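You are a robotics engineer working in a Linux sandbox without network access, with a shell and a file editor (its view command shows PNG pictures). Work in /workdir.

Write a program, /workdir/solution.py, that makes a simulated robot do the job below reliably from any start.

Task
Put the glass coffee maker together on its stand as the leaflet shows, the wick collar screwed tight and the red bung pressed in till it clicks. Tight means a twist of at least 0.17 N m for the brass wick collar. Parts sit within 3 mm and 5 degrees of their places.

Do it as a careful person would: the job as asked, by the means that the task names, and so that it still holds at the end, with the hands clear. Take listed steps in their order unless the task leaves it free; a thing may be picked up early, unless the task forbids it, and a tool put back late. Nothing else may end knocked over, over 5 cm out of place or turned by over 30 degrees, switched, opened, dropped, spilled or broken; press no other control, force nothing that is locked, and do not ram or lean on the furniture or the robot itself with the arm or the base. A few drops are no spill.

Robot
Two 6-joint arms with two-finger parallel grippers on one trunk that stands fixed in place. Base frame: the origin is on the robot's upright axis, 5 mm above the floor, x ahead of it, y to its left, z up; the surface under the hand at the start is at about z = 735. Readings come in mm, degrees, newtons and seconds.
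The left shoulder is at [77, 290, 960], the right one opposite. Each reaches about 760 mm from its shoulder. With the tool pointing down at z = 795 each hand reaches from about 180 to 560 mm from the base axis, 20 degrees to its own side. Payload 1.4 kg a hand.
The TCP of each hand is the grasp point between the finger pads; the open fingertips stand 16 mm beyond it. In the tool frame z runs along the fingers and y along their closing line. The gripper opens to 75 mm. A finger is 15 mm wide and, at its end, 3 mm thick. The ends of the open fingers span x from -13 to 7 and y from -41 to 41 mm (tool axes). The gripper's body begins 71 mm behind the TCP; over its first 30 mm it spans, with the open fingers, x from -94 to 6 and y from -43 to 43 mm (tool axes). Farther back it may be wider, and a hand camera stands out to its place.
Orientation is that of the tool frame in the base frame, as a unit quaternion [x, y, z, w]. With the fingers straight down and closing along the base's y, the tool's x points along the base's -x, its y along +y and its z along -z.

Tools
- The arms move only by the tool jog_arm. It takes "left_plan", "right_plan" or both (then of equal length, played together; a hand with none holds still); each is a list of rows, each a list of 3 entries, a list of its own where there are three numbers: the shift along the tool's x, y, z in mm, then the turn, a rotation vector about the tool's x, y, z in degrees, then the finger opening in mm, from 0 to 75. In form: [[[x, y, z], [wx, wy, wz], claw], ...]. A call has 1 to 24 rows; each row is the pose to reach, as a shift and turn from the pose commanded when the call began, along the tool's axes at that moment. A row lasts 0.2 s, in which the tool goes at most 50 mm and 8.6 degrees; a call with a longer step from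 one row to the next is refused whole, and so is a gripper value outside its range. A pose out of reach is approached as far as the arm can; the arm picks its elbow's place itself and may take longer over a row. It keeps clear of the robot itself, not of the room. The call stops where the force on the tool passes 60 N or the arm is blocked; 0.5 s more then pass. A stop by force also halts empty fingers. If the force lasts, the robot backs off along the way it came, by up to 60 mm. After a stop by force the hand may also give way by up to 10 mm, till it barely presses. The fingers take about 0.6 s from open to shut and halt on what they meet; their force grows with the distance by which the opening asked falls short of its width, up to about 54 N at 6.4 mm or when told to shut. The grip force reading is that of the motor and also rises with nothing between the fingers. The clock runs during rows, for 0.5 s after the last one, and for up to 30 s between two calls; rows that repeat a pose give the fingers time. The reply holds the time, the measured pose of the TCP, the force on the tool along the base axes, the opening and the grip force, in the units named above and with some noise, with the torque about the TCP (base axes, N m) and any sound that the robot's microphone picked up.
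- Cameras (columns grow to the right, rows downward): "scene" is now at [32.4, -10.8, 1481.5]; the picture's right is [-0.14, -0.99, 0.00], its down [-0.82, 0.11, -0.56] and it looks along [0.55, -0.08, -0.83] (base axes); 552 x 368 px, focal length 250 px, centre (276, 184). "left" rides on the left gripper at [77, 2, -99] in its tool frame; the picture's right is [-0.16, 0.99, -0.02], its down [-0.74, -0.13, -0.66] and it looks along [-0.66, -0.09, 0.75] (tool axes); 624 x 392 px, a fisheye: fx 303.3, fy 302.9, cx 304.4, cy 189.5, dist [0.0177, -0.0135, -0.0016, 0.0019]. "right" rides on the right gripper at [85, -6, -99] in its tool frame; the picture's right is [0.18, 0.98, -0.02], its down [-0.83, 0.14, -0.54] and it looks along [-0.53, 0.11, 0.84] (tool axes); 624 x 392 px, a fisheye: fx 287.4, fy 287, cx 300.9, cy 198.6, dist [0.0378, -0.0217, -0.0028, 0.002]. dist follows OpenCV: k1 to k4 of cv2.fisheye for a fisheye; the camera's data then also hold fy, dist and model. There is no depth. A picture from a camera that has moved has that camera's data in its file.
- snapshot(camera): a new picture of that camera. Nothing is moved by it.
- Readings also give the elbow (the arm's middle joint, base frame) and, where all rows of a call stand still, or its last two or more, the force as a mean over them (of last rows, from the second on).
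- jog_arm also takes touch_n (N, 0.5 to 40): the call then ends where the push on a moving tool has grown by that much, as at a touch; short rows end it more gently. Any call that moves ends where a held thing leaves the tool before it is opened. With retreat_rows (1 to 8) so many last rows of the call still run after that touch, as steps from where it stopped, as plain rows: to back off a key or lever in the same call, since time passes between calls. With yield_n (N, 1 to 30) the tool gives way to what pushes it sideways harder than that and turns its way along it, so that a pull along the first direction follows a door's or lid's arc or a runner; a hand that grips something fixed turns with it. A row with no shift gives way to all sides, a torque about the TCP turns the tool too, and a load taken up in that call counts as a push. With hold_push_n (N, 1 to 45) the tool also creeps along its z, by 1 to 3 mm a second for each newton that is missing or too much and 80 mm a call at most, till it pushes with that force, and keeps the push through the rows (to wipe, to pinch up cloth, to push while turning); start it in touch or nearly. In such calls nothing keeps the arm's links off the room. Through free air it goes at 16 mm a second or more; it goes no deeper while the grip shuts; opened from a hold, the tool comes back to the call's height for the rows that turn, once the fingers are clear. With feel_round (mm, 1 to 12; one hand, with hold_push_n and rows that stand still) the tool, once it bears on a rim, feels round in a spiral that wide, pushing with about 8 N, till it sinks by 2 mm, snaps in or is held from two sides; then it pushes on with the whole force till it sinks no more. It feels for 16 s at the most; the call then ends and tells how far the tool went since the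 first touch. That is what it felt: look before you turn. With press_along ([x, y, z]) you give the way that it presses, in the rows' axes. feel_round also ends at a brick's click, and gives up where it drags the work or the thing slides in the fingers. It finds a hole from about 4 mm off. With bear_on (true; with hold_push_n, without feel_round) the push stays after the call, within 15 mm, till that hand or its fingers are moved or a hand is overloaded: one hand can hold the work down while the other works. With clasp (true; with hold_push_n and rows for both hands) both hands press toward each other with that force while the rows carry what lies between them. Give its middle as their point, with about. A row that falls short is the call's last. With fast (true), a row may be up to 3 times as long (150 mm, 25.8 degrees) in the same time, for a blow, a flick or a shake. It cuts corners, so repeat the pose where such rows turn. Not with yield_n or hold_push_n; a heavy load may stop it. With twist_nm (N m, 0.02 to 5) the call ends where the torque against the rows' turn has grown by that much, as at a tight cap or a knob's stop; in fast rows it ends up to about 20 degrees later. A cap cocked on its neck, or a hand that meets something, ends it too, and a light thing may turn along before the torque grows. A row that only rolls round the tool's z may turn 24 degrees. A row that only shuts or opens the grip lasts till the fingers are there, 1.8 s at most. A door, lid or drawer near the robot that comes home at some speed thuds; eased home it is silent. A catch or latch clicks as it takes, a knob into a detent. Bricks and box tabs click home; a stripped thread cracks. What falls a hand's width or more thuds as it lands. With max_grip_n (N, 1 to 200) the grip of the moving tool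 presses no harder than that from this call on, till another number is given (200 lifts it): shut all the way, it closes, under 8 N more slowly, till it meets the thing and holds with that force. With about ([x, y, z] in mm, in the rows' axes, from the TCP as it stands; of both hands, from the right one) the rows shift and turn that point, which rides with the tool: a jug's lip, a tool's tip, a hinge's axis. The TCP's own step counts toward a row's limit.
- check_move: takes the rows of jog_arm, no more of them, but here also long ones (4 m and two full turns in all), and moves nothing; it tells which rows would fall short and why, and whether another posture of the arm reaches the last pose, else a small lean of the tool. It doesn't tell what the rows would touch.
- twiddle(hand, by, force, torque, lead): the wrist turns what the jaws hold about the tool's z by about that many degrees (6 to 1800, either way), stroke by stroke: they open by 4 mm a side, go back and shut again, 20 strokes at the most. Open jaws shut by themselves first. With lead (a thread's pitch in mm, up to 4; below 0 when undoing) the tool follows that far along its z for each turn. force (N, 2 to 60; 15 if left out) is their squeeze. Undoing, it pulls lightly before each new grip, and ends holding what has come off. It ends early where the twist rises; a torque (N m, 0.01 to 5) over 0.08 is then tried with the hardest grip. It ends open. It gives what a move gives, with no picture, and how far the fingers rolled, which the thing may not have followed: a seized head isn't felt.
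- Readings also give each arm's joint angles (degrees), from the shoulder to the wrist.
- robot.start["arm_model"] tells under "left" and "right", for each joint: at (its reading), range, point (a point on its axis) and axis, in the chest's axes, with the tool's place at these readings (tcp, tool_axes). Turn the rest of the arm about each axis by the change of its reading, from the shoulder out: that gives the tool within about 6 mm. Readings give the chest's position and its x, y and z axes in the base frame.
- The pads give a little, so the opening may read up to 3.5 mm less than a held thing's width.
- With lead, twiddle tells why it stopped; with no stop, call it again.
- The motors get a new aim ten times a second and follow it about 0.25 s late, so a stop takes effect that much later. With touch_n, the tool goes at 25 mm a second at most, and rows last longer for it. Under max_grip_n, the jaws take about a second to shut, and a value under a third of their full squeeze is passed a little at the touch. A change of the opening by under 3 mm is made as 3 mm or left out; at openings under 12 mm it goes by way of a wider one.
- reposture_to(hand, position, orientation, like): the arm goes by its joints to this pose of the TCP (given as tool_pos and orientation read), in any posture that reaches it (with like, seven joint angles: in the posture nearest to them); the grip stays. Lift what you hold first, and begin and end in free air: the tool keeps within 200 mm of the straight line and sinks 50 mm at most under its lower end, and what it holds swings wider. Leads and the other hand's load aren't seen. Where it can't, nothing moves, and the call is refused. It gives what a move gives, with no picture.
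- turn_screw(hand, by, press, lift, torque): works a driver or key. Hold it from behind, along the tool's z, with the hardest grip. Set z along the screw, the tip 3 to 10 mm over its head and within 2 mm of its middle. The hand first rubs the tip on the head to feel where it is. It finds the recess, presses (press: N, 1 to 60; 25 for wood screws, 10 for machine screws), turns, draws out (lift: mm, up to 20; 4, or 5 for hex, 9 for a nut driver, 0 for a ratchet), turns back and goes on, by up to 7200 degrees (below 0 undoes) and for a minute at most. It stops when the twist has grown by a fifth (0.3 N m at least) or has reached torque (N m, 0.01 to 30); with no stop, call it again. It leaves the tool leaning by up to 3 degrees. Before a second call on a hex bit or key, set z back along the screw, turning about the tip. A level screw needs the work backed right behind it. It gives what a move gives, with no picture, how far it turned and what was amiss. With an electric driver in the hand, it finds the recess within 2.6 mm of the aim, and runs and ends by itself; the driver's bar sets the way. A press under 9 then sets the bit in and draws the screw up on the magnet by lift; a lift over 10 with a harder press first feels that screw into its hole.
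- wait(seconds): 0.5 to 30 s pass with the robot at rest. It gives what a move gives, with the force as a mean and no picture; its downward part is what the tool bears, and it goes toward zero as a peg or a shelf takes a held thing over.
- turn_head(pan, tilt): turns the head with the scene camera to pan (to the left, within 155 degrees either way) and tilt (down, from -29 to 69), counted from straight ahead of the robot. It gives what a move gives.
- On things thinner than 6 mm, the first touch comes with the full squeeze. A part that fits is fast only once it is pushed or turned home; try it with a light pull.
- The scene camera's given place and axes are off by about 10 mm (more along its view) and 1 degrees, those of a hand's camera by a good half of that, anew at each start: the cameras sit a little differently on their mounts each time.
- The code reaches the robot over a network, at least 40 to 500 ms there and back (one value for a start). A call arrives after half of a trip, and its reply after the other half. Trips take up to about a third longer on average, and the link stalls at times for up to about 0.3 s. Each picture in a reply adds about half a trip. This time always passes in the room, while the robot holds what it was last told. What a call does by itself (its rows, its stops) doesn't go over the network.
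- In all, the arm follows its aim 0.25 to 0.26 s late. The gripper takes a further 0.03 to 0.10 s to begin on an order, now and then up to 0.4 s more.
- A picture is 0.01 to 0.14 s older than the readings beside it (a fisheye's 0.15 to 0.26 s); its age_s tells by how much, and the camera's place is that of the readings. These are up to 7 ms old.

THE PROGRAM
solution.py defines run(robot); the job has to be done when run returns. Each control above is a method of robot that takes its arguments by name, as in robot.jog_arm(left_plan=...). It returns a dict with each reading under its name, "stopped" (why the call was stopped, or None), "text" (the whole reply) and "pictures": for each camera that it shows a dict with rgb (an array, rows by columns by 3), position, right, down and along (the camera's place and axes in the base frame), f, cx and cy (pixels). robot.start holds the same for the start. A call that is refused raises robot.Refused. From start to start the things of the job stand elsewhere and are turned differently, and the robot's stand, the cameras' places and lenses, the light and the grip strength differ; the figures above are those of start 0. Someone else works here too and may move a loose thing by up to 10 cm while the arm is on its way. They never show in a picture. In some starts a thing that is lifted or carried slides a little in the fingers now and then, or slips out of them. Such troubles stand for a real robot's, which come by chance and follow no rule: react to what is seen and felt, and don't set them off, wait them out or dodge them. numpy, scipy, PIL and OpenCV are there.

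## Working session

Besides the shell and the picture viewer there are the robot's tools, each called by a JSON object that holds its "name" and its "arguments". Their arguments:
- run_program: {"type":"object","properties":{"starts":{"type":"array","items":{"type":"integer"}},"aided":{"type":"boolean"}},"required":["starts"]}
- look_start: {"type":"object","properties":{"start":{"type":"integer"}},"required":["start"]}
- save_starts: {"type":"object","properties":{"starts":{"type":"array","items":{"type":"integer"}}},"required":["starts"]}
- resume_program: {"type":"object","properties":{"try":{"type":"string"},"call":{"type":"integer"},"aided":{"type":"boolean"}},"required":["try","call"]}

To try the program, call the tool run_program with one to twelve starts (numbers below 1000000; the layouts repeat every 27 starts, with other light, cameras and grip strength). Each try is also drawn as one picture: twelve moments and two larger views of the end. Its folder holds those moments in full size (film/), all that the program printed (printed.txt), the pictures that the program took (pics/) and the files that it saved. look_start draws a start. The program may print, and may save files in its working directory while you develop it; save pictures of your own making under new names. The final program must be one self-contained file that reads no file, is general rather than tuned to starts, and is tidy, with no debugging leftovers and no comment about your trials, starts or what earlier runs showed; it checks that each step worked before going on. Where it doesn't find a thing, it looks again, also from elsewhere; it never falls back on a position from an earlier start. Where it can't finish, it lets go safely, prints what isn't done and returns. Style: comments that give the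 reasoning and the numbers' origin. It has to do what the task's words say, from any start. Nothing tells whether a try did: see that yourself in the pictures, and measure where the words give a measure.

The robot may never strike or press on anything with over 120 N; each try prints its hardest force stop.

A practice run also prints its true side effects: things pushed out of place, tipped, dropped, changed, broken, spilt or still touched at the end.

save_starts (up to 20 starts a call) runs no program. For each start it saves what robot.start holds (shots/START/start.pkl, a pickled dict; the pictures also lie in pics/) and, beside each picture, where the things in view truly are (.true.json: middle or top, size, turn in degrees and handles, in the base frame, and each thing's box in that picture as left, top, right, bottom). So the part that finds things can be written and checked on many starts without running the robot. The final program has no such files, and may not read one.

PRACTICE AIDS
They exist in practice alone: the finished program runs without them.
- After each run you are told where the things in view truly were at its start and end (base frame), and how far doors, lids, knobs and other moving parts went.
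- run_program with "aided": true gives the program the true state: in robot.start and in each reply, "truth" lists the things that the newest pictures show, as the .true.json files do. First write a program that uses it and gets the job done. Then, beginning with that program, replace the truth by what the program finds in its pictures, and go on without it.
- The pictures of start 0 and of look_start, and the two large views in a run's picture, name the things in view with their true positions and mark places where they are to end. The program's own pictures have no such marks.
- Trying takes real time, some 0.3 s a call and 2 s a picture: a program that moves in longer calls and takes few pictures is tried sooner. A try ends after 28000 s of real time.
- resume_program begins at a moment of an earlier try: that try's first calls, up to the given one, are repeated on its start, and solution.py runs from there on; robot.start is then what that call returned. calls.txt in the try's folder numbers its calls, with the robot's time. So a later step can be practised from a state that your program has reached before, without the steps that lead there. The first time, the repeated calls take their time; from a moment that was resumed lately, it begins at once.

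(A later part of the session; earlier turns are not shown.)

```bash
cd /workdir && cat src/10_geometry.py src/20_arm.py src/25_view.py
```

```text
import cv2
import numpy as np
from scipy import ndimage, sparse
from scipy.sparse.csgraph import connected_components
from scipy.spatial.transform import Rotation

HANDS = ("left", "right")
SIDE = {"left": 1.0, "right": -1.0}
OTHER = {"left": "right", "right": "left"}
UP = np.array([0.0, 0.0, 1.0])


# ------------------------------------------------------------------ geometry
# Millimetres and degrees throughout; a pose is a 4 x 4 matrix.

def unit(v):
    v = np.asarray(v, float)
    return v / np.maximum(np.linalg.norm(v, axis=-1, keepdims=True), 1e-12)


def skew(v):
    """Cross-product matrices of one vector or of many."""
    return np.cross(np.eye(3), np.asarray(v, float)[..., None, :])


def turn(rotvec):
    return cv2.Rodrigues(np.radians(np.asarray(rotvec, float)))[0]


def turn_of(matrix):
    return Rotation.from_matrix(matrix).as_rotvec(degrees=True)


def pose(position=(0, 0, 0), axes=np.eye(3)):
    T = np.eye(4)
    T[:3, :3], T[:3, 3] = axes, position
    return T


def inverse(T):
    return pose(-T[:3, :3].T @ T[:3, 3], T[:3, :3].T)


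def apply(T, points):
    return np.asarray(points, float) @ T[:3, :3].T + T[:3, 3]


def shifted(T, shift):
    return pose(T[:3, 3] + shift, T[:3, :3])


def between(A, B, t):
    """The pose at the share t of the straight way from A to B."""
    return pose(A[:3, 3] + t * (B[:3, 3] - A[:3, 3]), A[:3, :3] @ turn(t * turn_of(A[:3, :3].T @ B[:3, :3])))


def heading(yaw):
    return np.array([np.cos(np.radians(yaw)), np.sin(np.radians(yaw)), 0.0])


def bearing(v):
    return float(np.degrees(np.arctan2(v[1], v[0])))


def wrap(angle):
    return (angle + 180.0) % 360.0 - 180.0


def lean(T):
    """Angle between a part's axis and the vertical."""
    return float(np.degrees(np.arccos(np.clip(T[2, 2], -1, 1))))


def hand_axes(yaw, pitch):
    """Tool axes with a level closing line: pitch 0 points the fingers down, 90 ahead along yaw."""
    return turn([0, 0, yaw]) @ turn([0, -pitch, 0]) @ np.diag([-1.0, 1.0, -1.0])


class Lens:
    """The pinhole or fisheye model that comes with a picture."""

    def __init__(self, picture):
        self.f = np.array([picture["f"], picture.get("fy", picture["f"])])
        self.c = np.array([picture["cx"], picture["cy"]])
        self.k = np.array(picture["dist"]) if "dist" in picture else None

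    def _stretch(self, angle):
        a = angle * angle
        return 1 + a * (self.k[0] + a * (self.k[1] + a * (self.k[2] + a * self.k[3])))

    def project(self, q):
        if self.k is None:
            return q[..., :2] / np.maximum(q[..., 2:], 1e-3) * self.f + self.c
        r = np.maximum(np.hypot(q[..., 0], q[..., 1]), 1e-9)
        angle = np.minimum(np.arctan2(r, q[..., 2]), 1.5)
        return q[..., :2] * (angle * self._stretch(angle) / r)[..., None] * self.f + self.c

    def jacobian(self, q):
        return np.stack([self.project(q + e) - self.project(q - e) for e in 0.05 * np.eye(3)], -1) / 0.1

    def rays(self, pixels):
        m = (np.asarray(pixels, float) - self.c) / self.f
        if self.k is None:
            return unit(np.concatenate([m, np.ones_like(m[..., :1])], -1))
        angle = r = np.maximum(np.linalg.norm(m, axis=-1), 1e-9)
        for _ in range(6):
            angle = r / self._stretch(angle)
        return np.concatenate([m * (np.sin(angle) / r)[..., None], np.cos(angle)[..., None]], -1)


def camera_pose(picture):
    axes = np.array([picture["right"], picture["down"], picture["along"]], float).T
    return pose(picture["position"], Rotation.from_matrix(axes).as_matrix())


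# ---------------------------------------------------------------- arm model

REAL_JOINTS = [0, 1, 3, 4, 5, 6]    # the third of the seven readings is a joint that this arm lacks
# Masses (kg) of the links beyond joints 2 to 6, estimated from their size, and the give of each
# joint (degrees per N m) that, with these masses, accounts for the sag that the cameras measure.
LINK_MASS = np.array([1.4, 1.0, 0.45, 0.4, 0.7])
JOINT_GIVE = np.array([0.0, 0.05, 0.04, 0.2, 0.8, 0.0])


class ArmModel:
    """Kinematics of one arm, and the errors of its readings as far as they are calibrated.

    The true joint angles differ from the motors' by a constant offset and a sag under gravity;
    the camera sits a little off its stated place. `error` holds the six offsets (degrees), the
    camera's shift (mm) and turn (degrees) in its own axes, and the sag's relative size less one.
    """

    def __init__(self, start, hand):
        model = start["arm_model"][hand]
        chest = pose(start["chest position"], Rotation.from_matrix(np.array(start["chest axes"]).T).as_matrix())
        self.hand = hand
        self.home = np.array(model["at"])[REAL_JOINTS]
        self.limits = np.array(model["range"])[REAL_JOINTS]
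        self.points = apply(chest, np.array(model["point"])[REAL_JOINTS])
        self.axes = unit(np.array(model["axis"])[REAL_JOINTS] @ chest[:3, :3].T)
        self.tool = chest @ pose(model["tcp"], Rotation.from_matrix(np.array(model["tool_axes"]).T).as_matrix())
        self.base = self.points[0] * [1, 1, 0]
        self.error = np.zeros(13)
        self.mount = inverse(self.read_pose(start)) @ camera_pose(start["pictures"][hand])

    def read_joints(self, reply):
        return np.array(reply[self.hand + "_joint angles"])[REAL_JOINTS]

    def read_pose(self, reply):
        return pose(reply[self.hand + "_tool_pos"], Rotation.from_quat(reply[self.hand + "_orientation"]).as_matrix())

    def chain(self, joints):
        """The tool's pose, and a point on each joint's axis with that axis."""
        R, t, points, axes = np.eye(3), np.zeros(3), np.zeros((6, 3)), np.zeros((6, 3))
        for i in range(6):
            points[i], axes[i] = R @ self.points[i] + t, R @ self.axes[i]
            R = R @ turn(self.axes[i] * (joints[i] - self.home[i]))
            t = points[i] - R @ self.points[i]
        return pose(t, R) @ self.tool, points, axes

    def sag(self, joints):
        T, points, axes = self.chain(joints)
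        centres = np.vstack([(points[1:4] + points[2:5]) / 2, points[5], apply(T, [-40, 0, -95])])
        moments = np.cumsum((centres * LINK_MASS[:, None])[::-1], 0)[::-1]
        masses = np.cumsum(LINK_MASS[::-1])[::-1]
        torque = (skew(moments - masses[:, None] * points[1:]) @ (-9.81e-3 * UP) * axes[1:]).sum(1)
        return JOINT_GIVE * np.r_[0, torque]

    def true_joints(self, joints):
        return joints + self.error[:6] + (1 + self.error[12]) * self.sag(joints)

    def correction(self, joints):
        """The rigid motion that takes the hand from where it is read to where it is."""
        return self.chain(self.true_joints(joints))[0] @ inverse(self.chain(joints)[0])

    def mount_error(self):
        return pose(self.error[6:9], turn(self.error[9:12]))

    def solve(self, target, guess):
        """Motor angles that truly put the tool at the target, or None (damped least squares)."""
        joints = np.array(guess, float)
        for _ in range(40):
            T, points, axes = self.chain(joints)
            miss = np.r_[target[:3, 3] - T[:3, 3], 3.5 * turn_of(target[:3, :3] @ T[:3, :3].T)]
            if np.linalg.norm(miss) < 0.1:
                return 2 * joints - self.true_joints(joints)
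            J = np.radians(np.vstack([(skew(axes) @ (T[:3, 3] - points)[..., None])[..., 0].T, 200 * axes.T]))
            step = np.linalg.solve(J.T @ J + 0.01 * np.eye(6), J.T @ miss)
            joints = np.clip(joints + step * min(1, 25 / np.abs(step).max()),
                             self.limits[:, 0] - 5, self.limits[:, 1] + 5)
        return None

    def slack(self, joints):
        """Degrees left to the nearest joint limit; the elbow is straight at 14, and stiff near it."""
        low = np.maximum(self.limits[:, 0], [-180, -180, 22, -180, 8, -180])
        return float(np.minimum(joints - low, self.limits[:, 1] - joints).min())


# ------------------------------------------------------ gripper and pictures

# Outline of a finger as the hand's camera sees it, measured from pictures at several openings:
# tool x, distance outward from the pad's face, tool z. It runs down the slanted far edge of the
# inner face, round the tip and back up the outer edge.
FINGER_OUTLINE = np.array([[-44.6, 1.9, -30.0], [-18.1, 0.15, -0.3], [-5.2, 0.15, 14.2], [5.1, 0.2, 14.2],
                           [5.7, 2.7, 14.2], [5.9, 7.6, -13.5], [6.05, 21.5, -47.1]])


def in_gripper(points, width, margin=0.0):
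    """Which points (tool axes) lie in the fingers, the gripper's body or the wrist."""
    x, y, z = points[..., 0], np.abs(points[..., 1]), points[..., 2]
    far_edge = np.interp(z - margin, [-57, -44, -30, -0.3, 14.2], [-94, -66, -44.6, -18.1, -5.2])
    thickness = np.interp(z - margin, [-66, -47.1, -13.5, 14.2], [27, 21.5, 7.6, 2.7])
    splay = np.interp(z, [-66, 0], [4, 0])
    finger = ((z < 14.2 + margin) & (z > -71) & (x < 6 + margin) & (x > far_edge - margin)
              & (y > width / 2 + splay - margin) & (y < width / 2 + thickness + margin))
    body = (z < -58 + margin) & (z > -101) & (np.abs(x + 44) < 50 + margin) & (y < max(45, width / 2 + 27) + margin)
    wrist = (z <= -101) & (z > -260) & (np.hypot(x + 44, y) < 32 + margin)
    return finger | body | wrist


def gripper_depth(lens, mount, width, shape):
    """Per pixel, the distance to the hand's own gripper: infinite where the view is free."""
    rows, columns = np.mgrid[0:shape[0]:2, 0:shape[1]:2]
    rays = (lens.rays(np.dstack([columns, rows])) @ mount[:3, :3].T).astype(np.float32)
    depth = np.full(rows.shape, np.inf, np.float32)
    # A ray can enter only through the face toward the camera (x = 6) or a finger's inner face.
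    with np.errstate(divide="ignore", invalid="ignore"):
        entries = [(5.9 - mount[0, 3]) / rays[..., 0]] + [
            (np.sign(rays[..., 1]) * (width / 2 + inset) - mount[1, 3]) / rays[..., 1] for inset in (0.3, 1.2, 2.5, 4.1)]
    for t in entries + [np.full(rows.shape, d, np.float32) for d in (90, 110, 130)]:
        t = np.clip(np.nan_to_num(t), 0, 400)
        hit = in_gripper(mount[:3, 3] + t[..., None] * rays, width)
        depth[hit] = np.minimum(depth[hit], t[hit])
    return cv2.resize(cv2.erode(depth, np.ones((3, 3))), shape[::-1], interpolation=cv2.INTER_NEAREST)


class View:
    """A picture, with where its camera and both hands were when it was taken."""

    def __init__(self, name, picture, reply, models):
        self.name, self.rgb, self.lens = name, np.ascontiguousarray(picture["rgb"]), Lens(picture)
        self.reply, self.models = reply, models
        self.T = self.read = camera_pose(picture)
        self.features = self.depth = None
        self.open = np.ones(self.rgb.shape[:2], bool)
        # The square root evens out the contrast of dark and bright things.
        self.smooth = cv2.GaussianBlur(np.sqrt(self.rgb.astype(np.float32) / 255), (0, 0), 0.7)
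        self.hands = {}
        if name in models:
            self.joints = models[name].read_joints(reply)
            self.place(models[name])
            self.mask_gripper()

    def place(self, model):
        """Work out the camera's true pose anew, with the calibration as it stands."""
        self.T = model.correction(self.joints) @ self.read @ model.mount_error()
        self.hands = {}

    def mask_gripper(self):
        model = self.models[self.name]
        self.depth = gripper_depth(self.lens, model.mount @ model.mount_error(),
                                   self.reply[self.name + "_width"], self.rgb.shape[:2])
        rows, columns = np.mgrid[:self.rgb.shape[0], :self.rgb.shape[1]]
        self.depth[np.hypot(columns - self.lens.c[0], rows - self.lens.c[1]) > 1.08 * self.lens.f[0]] = 0    # dark corners
        self.open = np.isinf(self.depth)

    def hand(self, hand):
        """True pose of a tool at the moment of the picture."""
        if hand not in self.hands:
            model = self.models[hand]
            if hand == self.name:
                self.hands[hand] = self.T @ inverse(model.mount @ model.mount_error())
            else:
                self.hands[hand] = model.correction(model.read_joints(self.reply)) @ model.read_pose(self.reply)
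        return self.hands[hand]

    def pixels(self, points):
        return self.lens.project(apply(inverse(self.T), points))

    def sees(self, points):
        """Which points lie in the picture and not behind the hand's own gripper."""
        q = apply(inverse(self.T), points)
        uv = np.round(self.lens.project(q)).astype(int)
        size = np.array(self.rgb.shape[1::-1])
        seen = (q[..., 2] > 5) & ((uv > 2) & (uv < size - 3)).all(-1)
        if self.depth is not None:
            uv = np.clip(uv, 0, size - 1)
            seen &= np.linalg.norm(q, axis=-1) < self.depth[uv[..., 1], uv[..., 0]] - 2
        return seen


def sample(image, pixels):
    """Bilinear samples of an image at an array of pixel positions (rows by columns by 2)."""
    pixels = pixels.astype(np.float32)
    return cv2.remap(image, pixels[..., 0], pixels[..., 1], cv2.INTER_LINEAR, borderMode=cv2.BORDER_REPLICATE)


def peak(profiles):
    """Place of each row's maximum, interpolated by a parabola, and its height."""
    rows = np.arange(len(profiles))
    k = np.clip(profiles.argmax(1), 1, profiles.shape[1] - 2)
    a, b, c = profiles[rows, k - 1], profiles[rows, k], profiles[rows, k + 1]
    return k + np.clip(0.5 * (a - c) / np.minimum(a - 2 * b + c, -1e-9), -1, 1), b


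def fit_mount(model, views):
    """The camera's error from the outline of the open fingers: (six values, information, share fitting).

    In the mean of many views the room blurs into a backdrop that is lighter than the fingers.
    """
    lens, width = views[0].lens, views[0].reply[model.hand + "_width"]
    image = cv2.GaussianBlur(np.mean([v.rgb.max(2) for v in views], 0).astype(np.float32), (0, 0), 0.6)
    counts = np.maximum(2, np.linalg.norm(np.diff(FINGER_OUTLINE, axis=0), axis=1) // 1.5).astype(int)
    along = np.concatenate([i + (np.arange(n) + 0.5) / n for i, n in enumerate(counts)])
    sides = np.repeat([1, -1], len(along))

    def outline(shift):
        finger = np.stack([np.interp(along + shift, range(len(FINGER_OUTLINE)), c) for c in FINGER_OUTLINE.T], 1)
        finger[:, 1] += width / 2
        return np.vstack([finger, finger * [1, -1, 1]])

    def pixels(error, points):
        return lens.project(apply(inverse(model.mount @ pose(error[:3], turn(error[3:]))), points))

    points, ahead, spread = outline(0), outline(0.01), ERROR_SPREAD[6:12]
    fits = []
    # A camera 12 mm off moves the outline by 30 px, so the search begins from a grid of shifts.
    for start in [[x, y, 0, 0, 0, 0] for x in (-8.0, 0.0, 8.0) for y in (-8.0, 0.0, 8.0)]:
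        error = np.array(start)
        for reach in (20, 16, 12, 8, 5, 3, 2, 2):
            uv = pixels(error, points)
            outward = unit(pixels(error, ahead) - uv)[:, ::-1] * [1, -1] * sides[:, None]
            steps = np.arange(-reach - 0.5, reach + 0.6, 0.5)
            line = sample(image, uv[:, None] + steps[:, None] * outward[:, None])
            place, height = peak(line[:, 2:] - line[:, :-2])
            miss = 0.5 * place - reach
            weight = (height > 4) * (uv[:, 1] < image.shape[0] - 4) / (1 + (miss / max(0.3, reach / 3)) ** 2) / 0.3 ** 2
            J = np.stack([((pixels(error + e, points) - uv) * outward).sum(1) / 0.01 for e in 0.01 * np.eye(6)], 1)
            information = J.T @ (J * weight[:, None])
            error = error + np.linalg.solve(information + np.diag(spread ** -2), J.T @ (weight * miss) - error / spread ** 2)
        fits.append((error, information, float(np.mean((np.abs(miss) < 0.5) & (height > 4)))))
    return max(fits, key=lambda fit: fit[2])
```

```bash
cd /workdir && cat src/30_calib.py src/40_shapes.py src/45_parts.py src/50_fit.py
```

```text
# -------------------------------------------------------------- calibration

# Spread expected of ArmModel.error: the wrist's offsets make up the 2 to 6 degrees by which the
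# hand may be off; the camera's figures are those of the robot's data sheet.
ERROR_SPREAD = np.array([1.5, 0.5, 0.5, 3.0, 3.0, 3.0, 5.0, 5.0, 5.0, 0.6, 0.6, 0.6, 0.4])


def find_features(view):
    """SIFT points of a view, off the gripper: pixels, sizes and RootSIFT descriptors."""
    grey = (255 * (cv2.cvtColor(view.rgb, cv2.COLOR_RGB2GRAY) / 255.0) ** 0.7).astype(np.uint8)
    sift = cv2.SIFT_create(1200, contrastThreshold=0.015, enable_precise_upscale=True)
    keys, codes = sift.detectAndCompute(grey, cv2.erode(view.open.astype(np.uint8), np.ones((9, 9))))
    if len(keys) < 2:
        return np.zeros((2, 2)), np.ones(2), np.zeros((2, 128), np.float32)
    codes = np.sqrt(codes / codes.sum(1, keepdims=True)).astype(np.float32)
    return np.array([k.pt for k in keys]), np.array([k.size for k in keys]), codes


def match_features(a, b):
    """Index pairs of the features that two views share and that fit one epipolar geometry."""
    none = np.zeros((0, 2), int)
    if a.T[:3, 2] @ b.T[:3, 2] < 0.5:
        return none
    likeness = a.features[2] @ b.features[2].T
    i = np.arange(len(likeness))
    j, back = likeness.argmax(1), likeness.argmax(0)
    best = likeness[i, j]
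    likeness[i, j] = 0
    ra, rb = a.lens.rays(a.features[0]), b.lens.rays(b.features[0][j])
    off_plane = np.cross(ra @ a.T[:3, :3].T, rb @ b.T[:3, :3].T) @ unit(b.T[:3, 3] - a.T[:3, 3])
    keep = ((1 - best < 0.64 * (1 - likeness.max(1))) & (back[j] == i)    # Lowe's ratio, 0.8 squared
            & (np.abs(off_plane) < 0.17) & (ra[:, 2] > 0.25) & (rb[:, 2] > 0.25))
    if keep.sum() < 14:
        return none
    ra, rb = ra[keep], rb[keep]
    _, fits = cv2.findEssentialMat(ra[:, :2] / ra[:, 2:], rb[:, :2] / rb[:, 2:], np.eye(3), cv2.RANSAC, 0.999, 0.004)
    if fits is None or np.count_nonzero(fits) < 14:
        return none
    return np.c_[i[keep], j[keep]][fits.ravel() > 0]


def feature_tracks(views):
    """Features seen in three views or more: for each sighting its view, point, pixel and size."""
    for view in views:
        if view.features is None:
            view.features = find_features(view)
    first = np.cumsum([0] + [len(v.features[0]) for v in views])
    links = np.vstack([match_features(views[a], views[b]) + [first[a], first[b]]
                       for a in range(len(views)) for b in range(a)])
    count, track = connected_components(
        sparse.coo_matrix((np.ones(len(links)), links.T), (first[-1], first[-1])), directed=False)
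    owner = np.repeat(np.arange(len(views)), np.diff(first))
    length = np.bincount(track)
    distinct = np.bincount(np.unique(track * len(views) + owner) // len(views), minlength=count)
    keep = ((length >= 3) & (distinct >= 0.85 * length))[track]
    return (owner[keep], np.unique(track[keep], return_inverse=True)[1],
            np.vstack([v.features[0] for v in views])[keep], np.concatenate([v.features[1] for v in views])[keep])


def sum_by(index, values, count):
    total = np.zeros((count,) + values.shape[1:])
    np.add.at(total, index, values)
    return total


def adjust_bundle(models, views, mounts):
    """Fit both arms' errors to the features that their cameras saw from many postures.

    mounts gives, per hand, the camera's error as the fingers' outline shows it, with its
    information matrix. Returns the scene points that fit and the sightings that fit per hand.
    """
    owner, point, pixels, size = feature_tracks(views)
    if len(owner) < 100:
        return np.zeros((0, 3)), dict.fromkeys(HANDS, 0)
    count = point.max() + 1
    of_view = [owner == i for i in range(len(views))]
    rays = np.zeros((len(owner), 3))
    for view, own in zip(views, of_view):
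        rays[own] = view.lens.rays(pixels[own]) @ view.T[:3, :3].T
    eyes = np.array([v.T[:3, 3] for v in views])[owner]
    # Nearest point to its rays, drawn weakly to half a metre's distance where they are parallel.
    across = 1.0005 * np.eye(3) - rays[:, :, None] * rays[:, None, :]
    X = np.linalg.solve(sum_by(point, across, count), sum_by(point, across @ (eyes + 500 * rays)[..., None], count))[..., 0]
    # The tolerance (px) shrinks as the fit improves, so that false matches drop out.
    for tolerance in [20] * 4 + [8] * 3 + [3] * 4 + [1.5] * 4 + [0.8] * 8:
        miss, by_point, by_error = np.zeros_like(pixels), np.zeros((len(owner), 2, 3)), np.zeros((len(owner), 2, 26))
        for view, own in zip(views, of_view):
            model = models[view.name]
            view.place(model)
            _, pivots, axes = model.chain(model.true_joints(view.joints))
            q = apply(inverse(view.T), X[point[own]])
            J = view.lens.jacobian(q)
            miss[own], by_point[own] = view.lens.project(q) - pixels[own], J @ view.T[:3, :3].T
            by_joint = np.radians(by_point[own] @ np.cross(X[point[own], None] - pivots, axes).transpose(0, 2, 1))
            column = 13 * HANDS.index(view.name)
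            by_error[own, :, column:column + 13] = np.concatenate(
                [by_joint, -J, np.radians(J @ skew(q)), by_joint @ model.sag(view.joints)[:, None]], -1)
        distance = np.linalg.norm(miss, axis=1)
        weight = (2 / (1 + (distance / tolerance) ** 2) / np.maximum(1, size / 4) ** 2)[:, None, None]
        weighted_point, weighted_error = (weight * by_point).transpose(0, 2, 1), (weight * by_error).transpose(0, 2, 1)
        Hpp = sum_by(point, weighted_point @ by_point, count)
        Hpp = np.linalg.inv(Hpp * (1 + 1e-4 * np.eye(3)) + 1e-6 * np.eye(3))
        Hep, gp = sum_by(point, weighted_error @ by_point, count), sum_by(point, weighted_point @ miss[..., None], count)
        H = (weighted_error @ by_error).sum(0) - (Hep @ Hpp @ Hep.transpose(0, 2, 1)).sum(0)
        g = ((weighted_error @ miss[..., None]).sum(0) - (Hep @ Hpp @ gp).sum(0))[:, 0]
        for n, hand in enumerate(HANDS):
            own, camera, error = slice(13 * n, 13 * n + 13), slice(13 * n + 6, 13 * n + 12), models[hand].error
            H[own, own] += np.diag(ERROR_SPREAD ** -2)
            g[own] += error * ERROR_SPREAD ** -2
            H[camera, camera] += mounts[hand][1]
            g[camera] += mounts[hand][1] @ (error[6:12] - mounts[hand][0])
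        step = -np.linalg.solve(H, g)
        move = -(Hpp @ (gp + Hep.transpose(0, 2, 1) @ step[:, None]))[..., 0]
        X += move * np.minimum(1, 300 / np.maximum(np.linalg.norm(move, axis=1), 1e-9))[:, None]
        for n, hand in enumerate(HANDS):
            models[hand].error += step[13 * n:13 * n + 13]
    for view in views:
        view.place(models[view.name])
    fits = distance < 1.0
    names = np.array([v.name for v in views])[owner]
    return X[np.bincount(point[fits], minlength=count) >= 3], {h: int((fits & (names == h)).sum()) for h in HANDS}


# ------------------------------------------------------------------- shapes

class Lathe:
    """A part that is round about its z axis, with z = 0 at its foot.

    outline is the closed cross-section as (radius, height), anticlockwise. circles are the creases
    and colour changes that show in a picture, walls the stretches of outline whose silhouette does.
    """

    def __init__(self, outline, circles, walls):
        self.outline, self.circles, self.walls = np.array(outline, float), np.array(circles, float), np.array(walls, float)
        self.radius, self.height = self.outline.max(0)
        section = np.zeros((int(4 * self.height) + 241, int(4 * self.radius) + 121), np.uint8)
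        mirrored = np.where(self.outline[:, :1] == 0, self.outline - [30, 0], self.outline)
        cv2.fillPoly(section, [np.round(4 * (mirrored + [0, 30])).astype(np.int32)], 1)
        self.field = (ndimage.distance_transform_edt(1 - section) - ndimage.distance_transform_edt(section)) / 4

    def distance(self, points):
        """Signed distance to the surface, exact up to 30 mm."""
        row = np.clip(4 * (points[..., 2] + 30) + 0.5, 0, self.field.shape[0] - 1).astype(int)
        column = np.clip(4 * np.hypot(points[..., 0], points[..., 1]) + 0.5, 0, self.field.shape[1] - 1).astype(int)
        return self.field[row, column]

    def edges(self, eye, spacing):
        """Points on the lines that an eye at this place may see, and their tangents."""
        points, tangents = [], []
        for r, z in self.circles:
            a = np.linspace(0, 2 * np.pi, max(8, int(2 * np.pi * r / spacing)), endpoint=False)
            points.append(np.c_[r * np.cos(a), r * np.sin(a), np.full_like(a, z)])
            tangents.append(np.c_[-np.sin(a), np.cos(a), 0 * a])
        for r0, z0, r1, z1 in self.walls:
            # The silhouette of a cone is the line along which its normal is square to the sight line.
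            cosine = (r0 + (r1 - r0) / (z1 - z0) * (eye[2] - z0)) / max(np.hypot(eye[0], eye[1]), 1e-6)
            if abs(cosine) < 0.97:
                n = max(1, int(np.hypot(r1 - r0, z1 - z0) / spacing))
                t = (np.arange(n)[:, None] + 0.5) / n
                for a in np.arctan2(eye[1], eye[0]) + np.arccos(cosine) * np.array([1, -1]):
                    foot, head = np.array([r0 * np.cos(a), r0 * np.sin(a), z0]), np.array([r1 * np.cos(a), r1 * np.sin(a), z1])
                    points.append(foot + t * (head - foot))
                    tangents.append(np.tile(unit(head - foot), (n, 1)))
        return np.vstack(points), np.vstack(tangents)

    def surface(self, spacing=8.0):
        """Points spread over the part's outside."""
        points = []
        for p, q in zip(self.outline[:-1], self.outline[1:]):
            for r, z in np.linspace(p, q, int(np.linalg.norm(q - p) / spacing) + 1, endpoint=False):
                a = np.linspace(0, 2 * np.pi, int(2 * np.pi * r / spacing) + 1, endpoint=False)
                points.append(np.c_[r * np.cos(a), r * np.sin(a), np.full_like(a, z)])
        return np.vstack(points)


def arc(radius, centre, first, last, count=10):
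    """Outline of a ball's belt between two heights."""
    a = np.linspace(np.arcsin((first - centre) / radius), np.arcsin((last - centre) / radius), count)
    return [(radius * np.cos(t), centre + radius * np.sin(t)) for t in a]


def stretches(outline):
    return [(*p, *q) for p, q in zip(outline[:-1], outline[1:])]


GLOBE_BALL = arc(44.0, 42.0, 12.0, 80.5)
SHAPES = {
    "collar": Lathe([(0, 0), (15, 0), (15, 14), (4, 14), (4, 19.5), (2, 22), (0, 22)],
                    circles=[(15, 0), (15, 14), (4, 14)], walls=[(15, 0, 15, 14), (4, 14, 4, 19.5)]),
    "burner": Lathe([(0, 0), (26, 0), (26, 24), (20, 30), (10, 31), (10, 38), (7, 38), (7, 25), (0, 25)],
                    circles=[(26, 0), (26, 24), (10, 38), (7, 38)], walls=[(26, 0, 26, 24), (26, 24, 20, 30), (10, 31, 10, 38)]),
    "bung": Lathe([(7.5, 0), (15.5, 0), (17, 4), (17, 15), (22, 15), (22, 27), (9, 27), (7.5, 23)],
                  circles=[(15.5, 0), (22, 15), (22, 27), (9, 27)], walls=[(17, 4, 17, 15), (22, 15, 22, 27)]),
    "lid": Lathe([(0, 0), (30, 0), (30, 8), (38, 8), (38, 11), (10, 16), (11.5, 20), (11.5, 35), (0, 35)],
                 circles=[(30, 0), (38, 8), (38, 11), (11.5, 35)], walls=[(11.5, 20, 11.5, 35)]),
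    "globe": Lathe([(0, 0), (33, 0), (37, 8)] + GLOBE_BALL + [(21, 92), (22, 92), (22, 122), (21, 125), (17, 125), (17, 85), (0, 85)],
                   circles=[(33, 0), (37, 8), (22, 92), (22, 122), (17, 125)], walls=[(22, 92, 22, 122)] + stretches(GLOBE_BALL)),
    "funnel": Lathe([(5, 0), (7, 0), (7, 100), (12, 100), (12, 110), (35.5, 137), (35.5, 184), (37, 184), (37, 192), (32.5, 192), (32.5, 138), (5, 108)],
                    circles=[(37, 184), (37, 192), (32.5, 192)], walls=[(37, 184, 37, 192), (35.5, 137, 35.5, 184), (12, 110, 35.5, 137), (12, 100, 12, 110)]),
    "rod": Lathe([(0, 0), (3.5, 0), (3.5, 24), (11, 34), (4, 42), (4, 76), (7, 79), (7, 96), (5, 98), (0, 98)],
                 circles=[(5, 98)], walls=[(5, 26, 11, 34), (11, 34, 4, 42), (4, 42, 4, 76), (7, 79, 7, 96)]),
}


# ---------------------------------------------------- fitting shapes to edges

# Brightness and two colour differences of the smoothed picture; colour counts for more, because
# shading and reflections change it less.
CHANNELS = np.array([[0.33, 0.34, 0.33], [1.0, -1.0, 0.0], [0.5, 0.5, -1.0]], np.float32)
FAINT_EDGE = 0.012    # change per pixel in these channels that stands clear of the cameras' grain


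def visible_edges(view, shape, T, others=()):
    """The shape's edge points that the view can see at pose T, with their tangents (shape's axes)."""
    eye = apply(inverse(T), view.T[:3, 3])
    points, tangents = shape.edges(eye, max(1.0, np.linalg.norm(eye - [0, 0, shape.height / 2]) / 130))
    seen = view.sees(apply(T, points))
    points, tangents = points[seen], tangents[seen]
    sight = points[:, None] + np.r_[1.5:40:1.5, 40:200:4][:, None] * unit(eye - points)[:, None]
    seen = shape.distance(sight).min(1, initial=1) > -0.45
    sight = apply(T, sight)
    for other, place in others:
        seen &= other.distance(apply(inverse(place), sight)).min(1, initial=1) > 0.3
    for hand in HANDS:
        if hand != view.name and np.linalg.norm(view.hand(hand)[:3, 3] - T[:3, 3]) < 350:
            seen &= ~in_gripper(apply(inverse(view.hand(hand)), sight), view.reply[hand + "_width"], 1.5).any(1)
    return points[seen], tangents[seen]


def edge_profiles(view, points, tangents, reach):
    """Edge strength across each point, in half pixels out to the reach, and how the point's
    distance across its edge changes per mm that it moves (base axes)."""
    q = apply(inverse(view.T), points)
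    J = view.lens.jacobian(q) @ view.T[:3, :3].T
    along = unit((J @ tangents[..., None])[..., 0])
    across = along[:, ::-1] * [1, -1]
    line = view.lens.project(q)[:, None] + np.arange(-reach - 0.5, reach + 0.6, 0.5)[:, None] * across[:, None]
    colour = sum(sample(view.smooth, line + k * along[:, None]) for k in (-1, 0, 1)) @ CHANNELS.T / 3
    return np.linalg.norm(colour[:, 2:] - colour[:, :-2], axis=-1), (across[:, None] @ J)[:, 0]


def moved(T, step, pivot):
    """T after a shift and a turn about a point, both in its own axes."""
    R = turn(step[3:])
    return T @ pose(step[:3] + pivot - R @ pivot, R)


class Fit:
    """A fitted pose, the share of the shape's edges found in place, and their number."""

    def __init__(self, T, share, count, covariance):
        self.T, self.share, self.count, self.covariance = T, share, count, covariance


def fit_shape(shape, start, spread, sightings, pivot=(0, 0, 0)):
    """Fit a pose to the edges in one or more views.

    spread is how far the start may be off: shifts and turns (about pivot) in the shape's axes, zero
    for what is known. A sighting is (view, frame, others): the pose is sought in that frame, such
    as the hand that holds the part, and others are the (shape, pose) pairs that may hide it.
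    """
    pivot, spread = np.asarray(pivot, float), np.maximum(np.asarray(spread, float), 1e-4)
    random = np.random.default_rng(0)

    def measure(state, edges, reach):
        profiles, rows = [], []
        for (view, frame, _), (points, tangents) in zip(sightings, edges):
            if len(points):
                T = frame @ moved(start, state, pivot)
                strength, gradient = edge_profiles(view, apply(T, points), tangents @ T[:3, :3].T, reach)
                gradient = gradient @ (frame @ start)[:3, :3]
                profiles.append(strength)
                rows.append(np.c_[gradient, np.radians(np.cross((points - pivot) @ turn(state[3:]).T, gradient))])
        return np.vstack(profiles), np.vstack(rows)

    def find_edges(state):
        edges = [visible_edges(view, shape, frame @ moved(start, state, pivot), others) for view, frame, others in sightings]
        return edges if sum(len(points) for points, _ in edges) >= 12 else None

    state = np.zeros(6)
    # Search: score a cloud of poses by the edges that they would lie on, and narrow it round the best.
    for scale in (1.0, 0.4):
        edges = find_edges(state)
        if edges is None:
            return Fit(start, 0.0, 0, np.diag(spread ** 2))
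        reach = 40 if scale == 1 else 20
        profiles, J = measure(state, edges, reach)
        if len(J) > 500:
            chosen = random.choice(len(J), 500, replace=False)
            profiles, J = profiles[chosen], J[chosen]
        ridges = np.maximum(profiles - 0.7 * ndimage.uniform_filter1d(profiles, 9), 0)
        ridges = ridges / (ridges + FAINT_EDGE)
        cloud = random.normal(size=(2500, 6)) * spread * scale
        cloud[0] = 0
        for blur, jitter in ((3.0, 0.3), (2.0, 0.15), (1.2, 0.07), (0.8, 0.03), (0.8, 0.0)):
            index = np.clip(2 * (cloud @ J.T + reach) + 0.5, 0, 4 * reach).astype(int)
            score = ndimage.gaussian_filter1d(ridges, blur)[np.arange(len(J)), index].mean(1)
            best = cloud[np.argsort(0.002 * (((state + cloud) / spread) ** 2).sum(1) - score)[:40]]
            cloud = np.vstack([best, np.repeat(best, 15, 0) + random.normal(size=(600, 6)) * spread * scale * jitter])
        state = state + best[0]
    # Polish: least squares on the nearest edges, with strays weighted down.
    edges = find_edges(state) or edges
    for tolerance in (1.0, 0.7, 0.5, 0.5):
        profiles, J = measure(state, edges, 2)
        place, height = peak(profiles)
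        miss = 0.5 * place - 2
        found = (np.abs(miss) < 1.6) & (height > FAINT_EDGE)
        weight = found * height / (height + 3 * FAINT_EDGE) / (1 + (miss / tolerance) ** 2) ** 2
        information = J.T @ (J * weight[:, None]) + np.diag(spread ** -2)
        state = state + np.linalg.solve(information, J.T @ (weight * miss) - state / spread ** 2)
    fitting = found & (np.abs(miss) < 0.8)
    return Fit(moved(start, state, pivot), float(fitting.mean()), int(fitting.sum()), np.linalg.inv(information))
```

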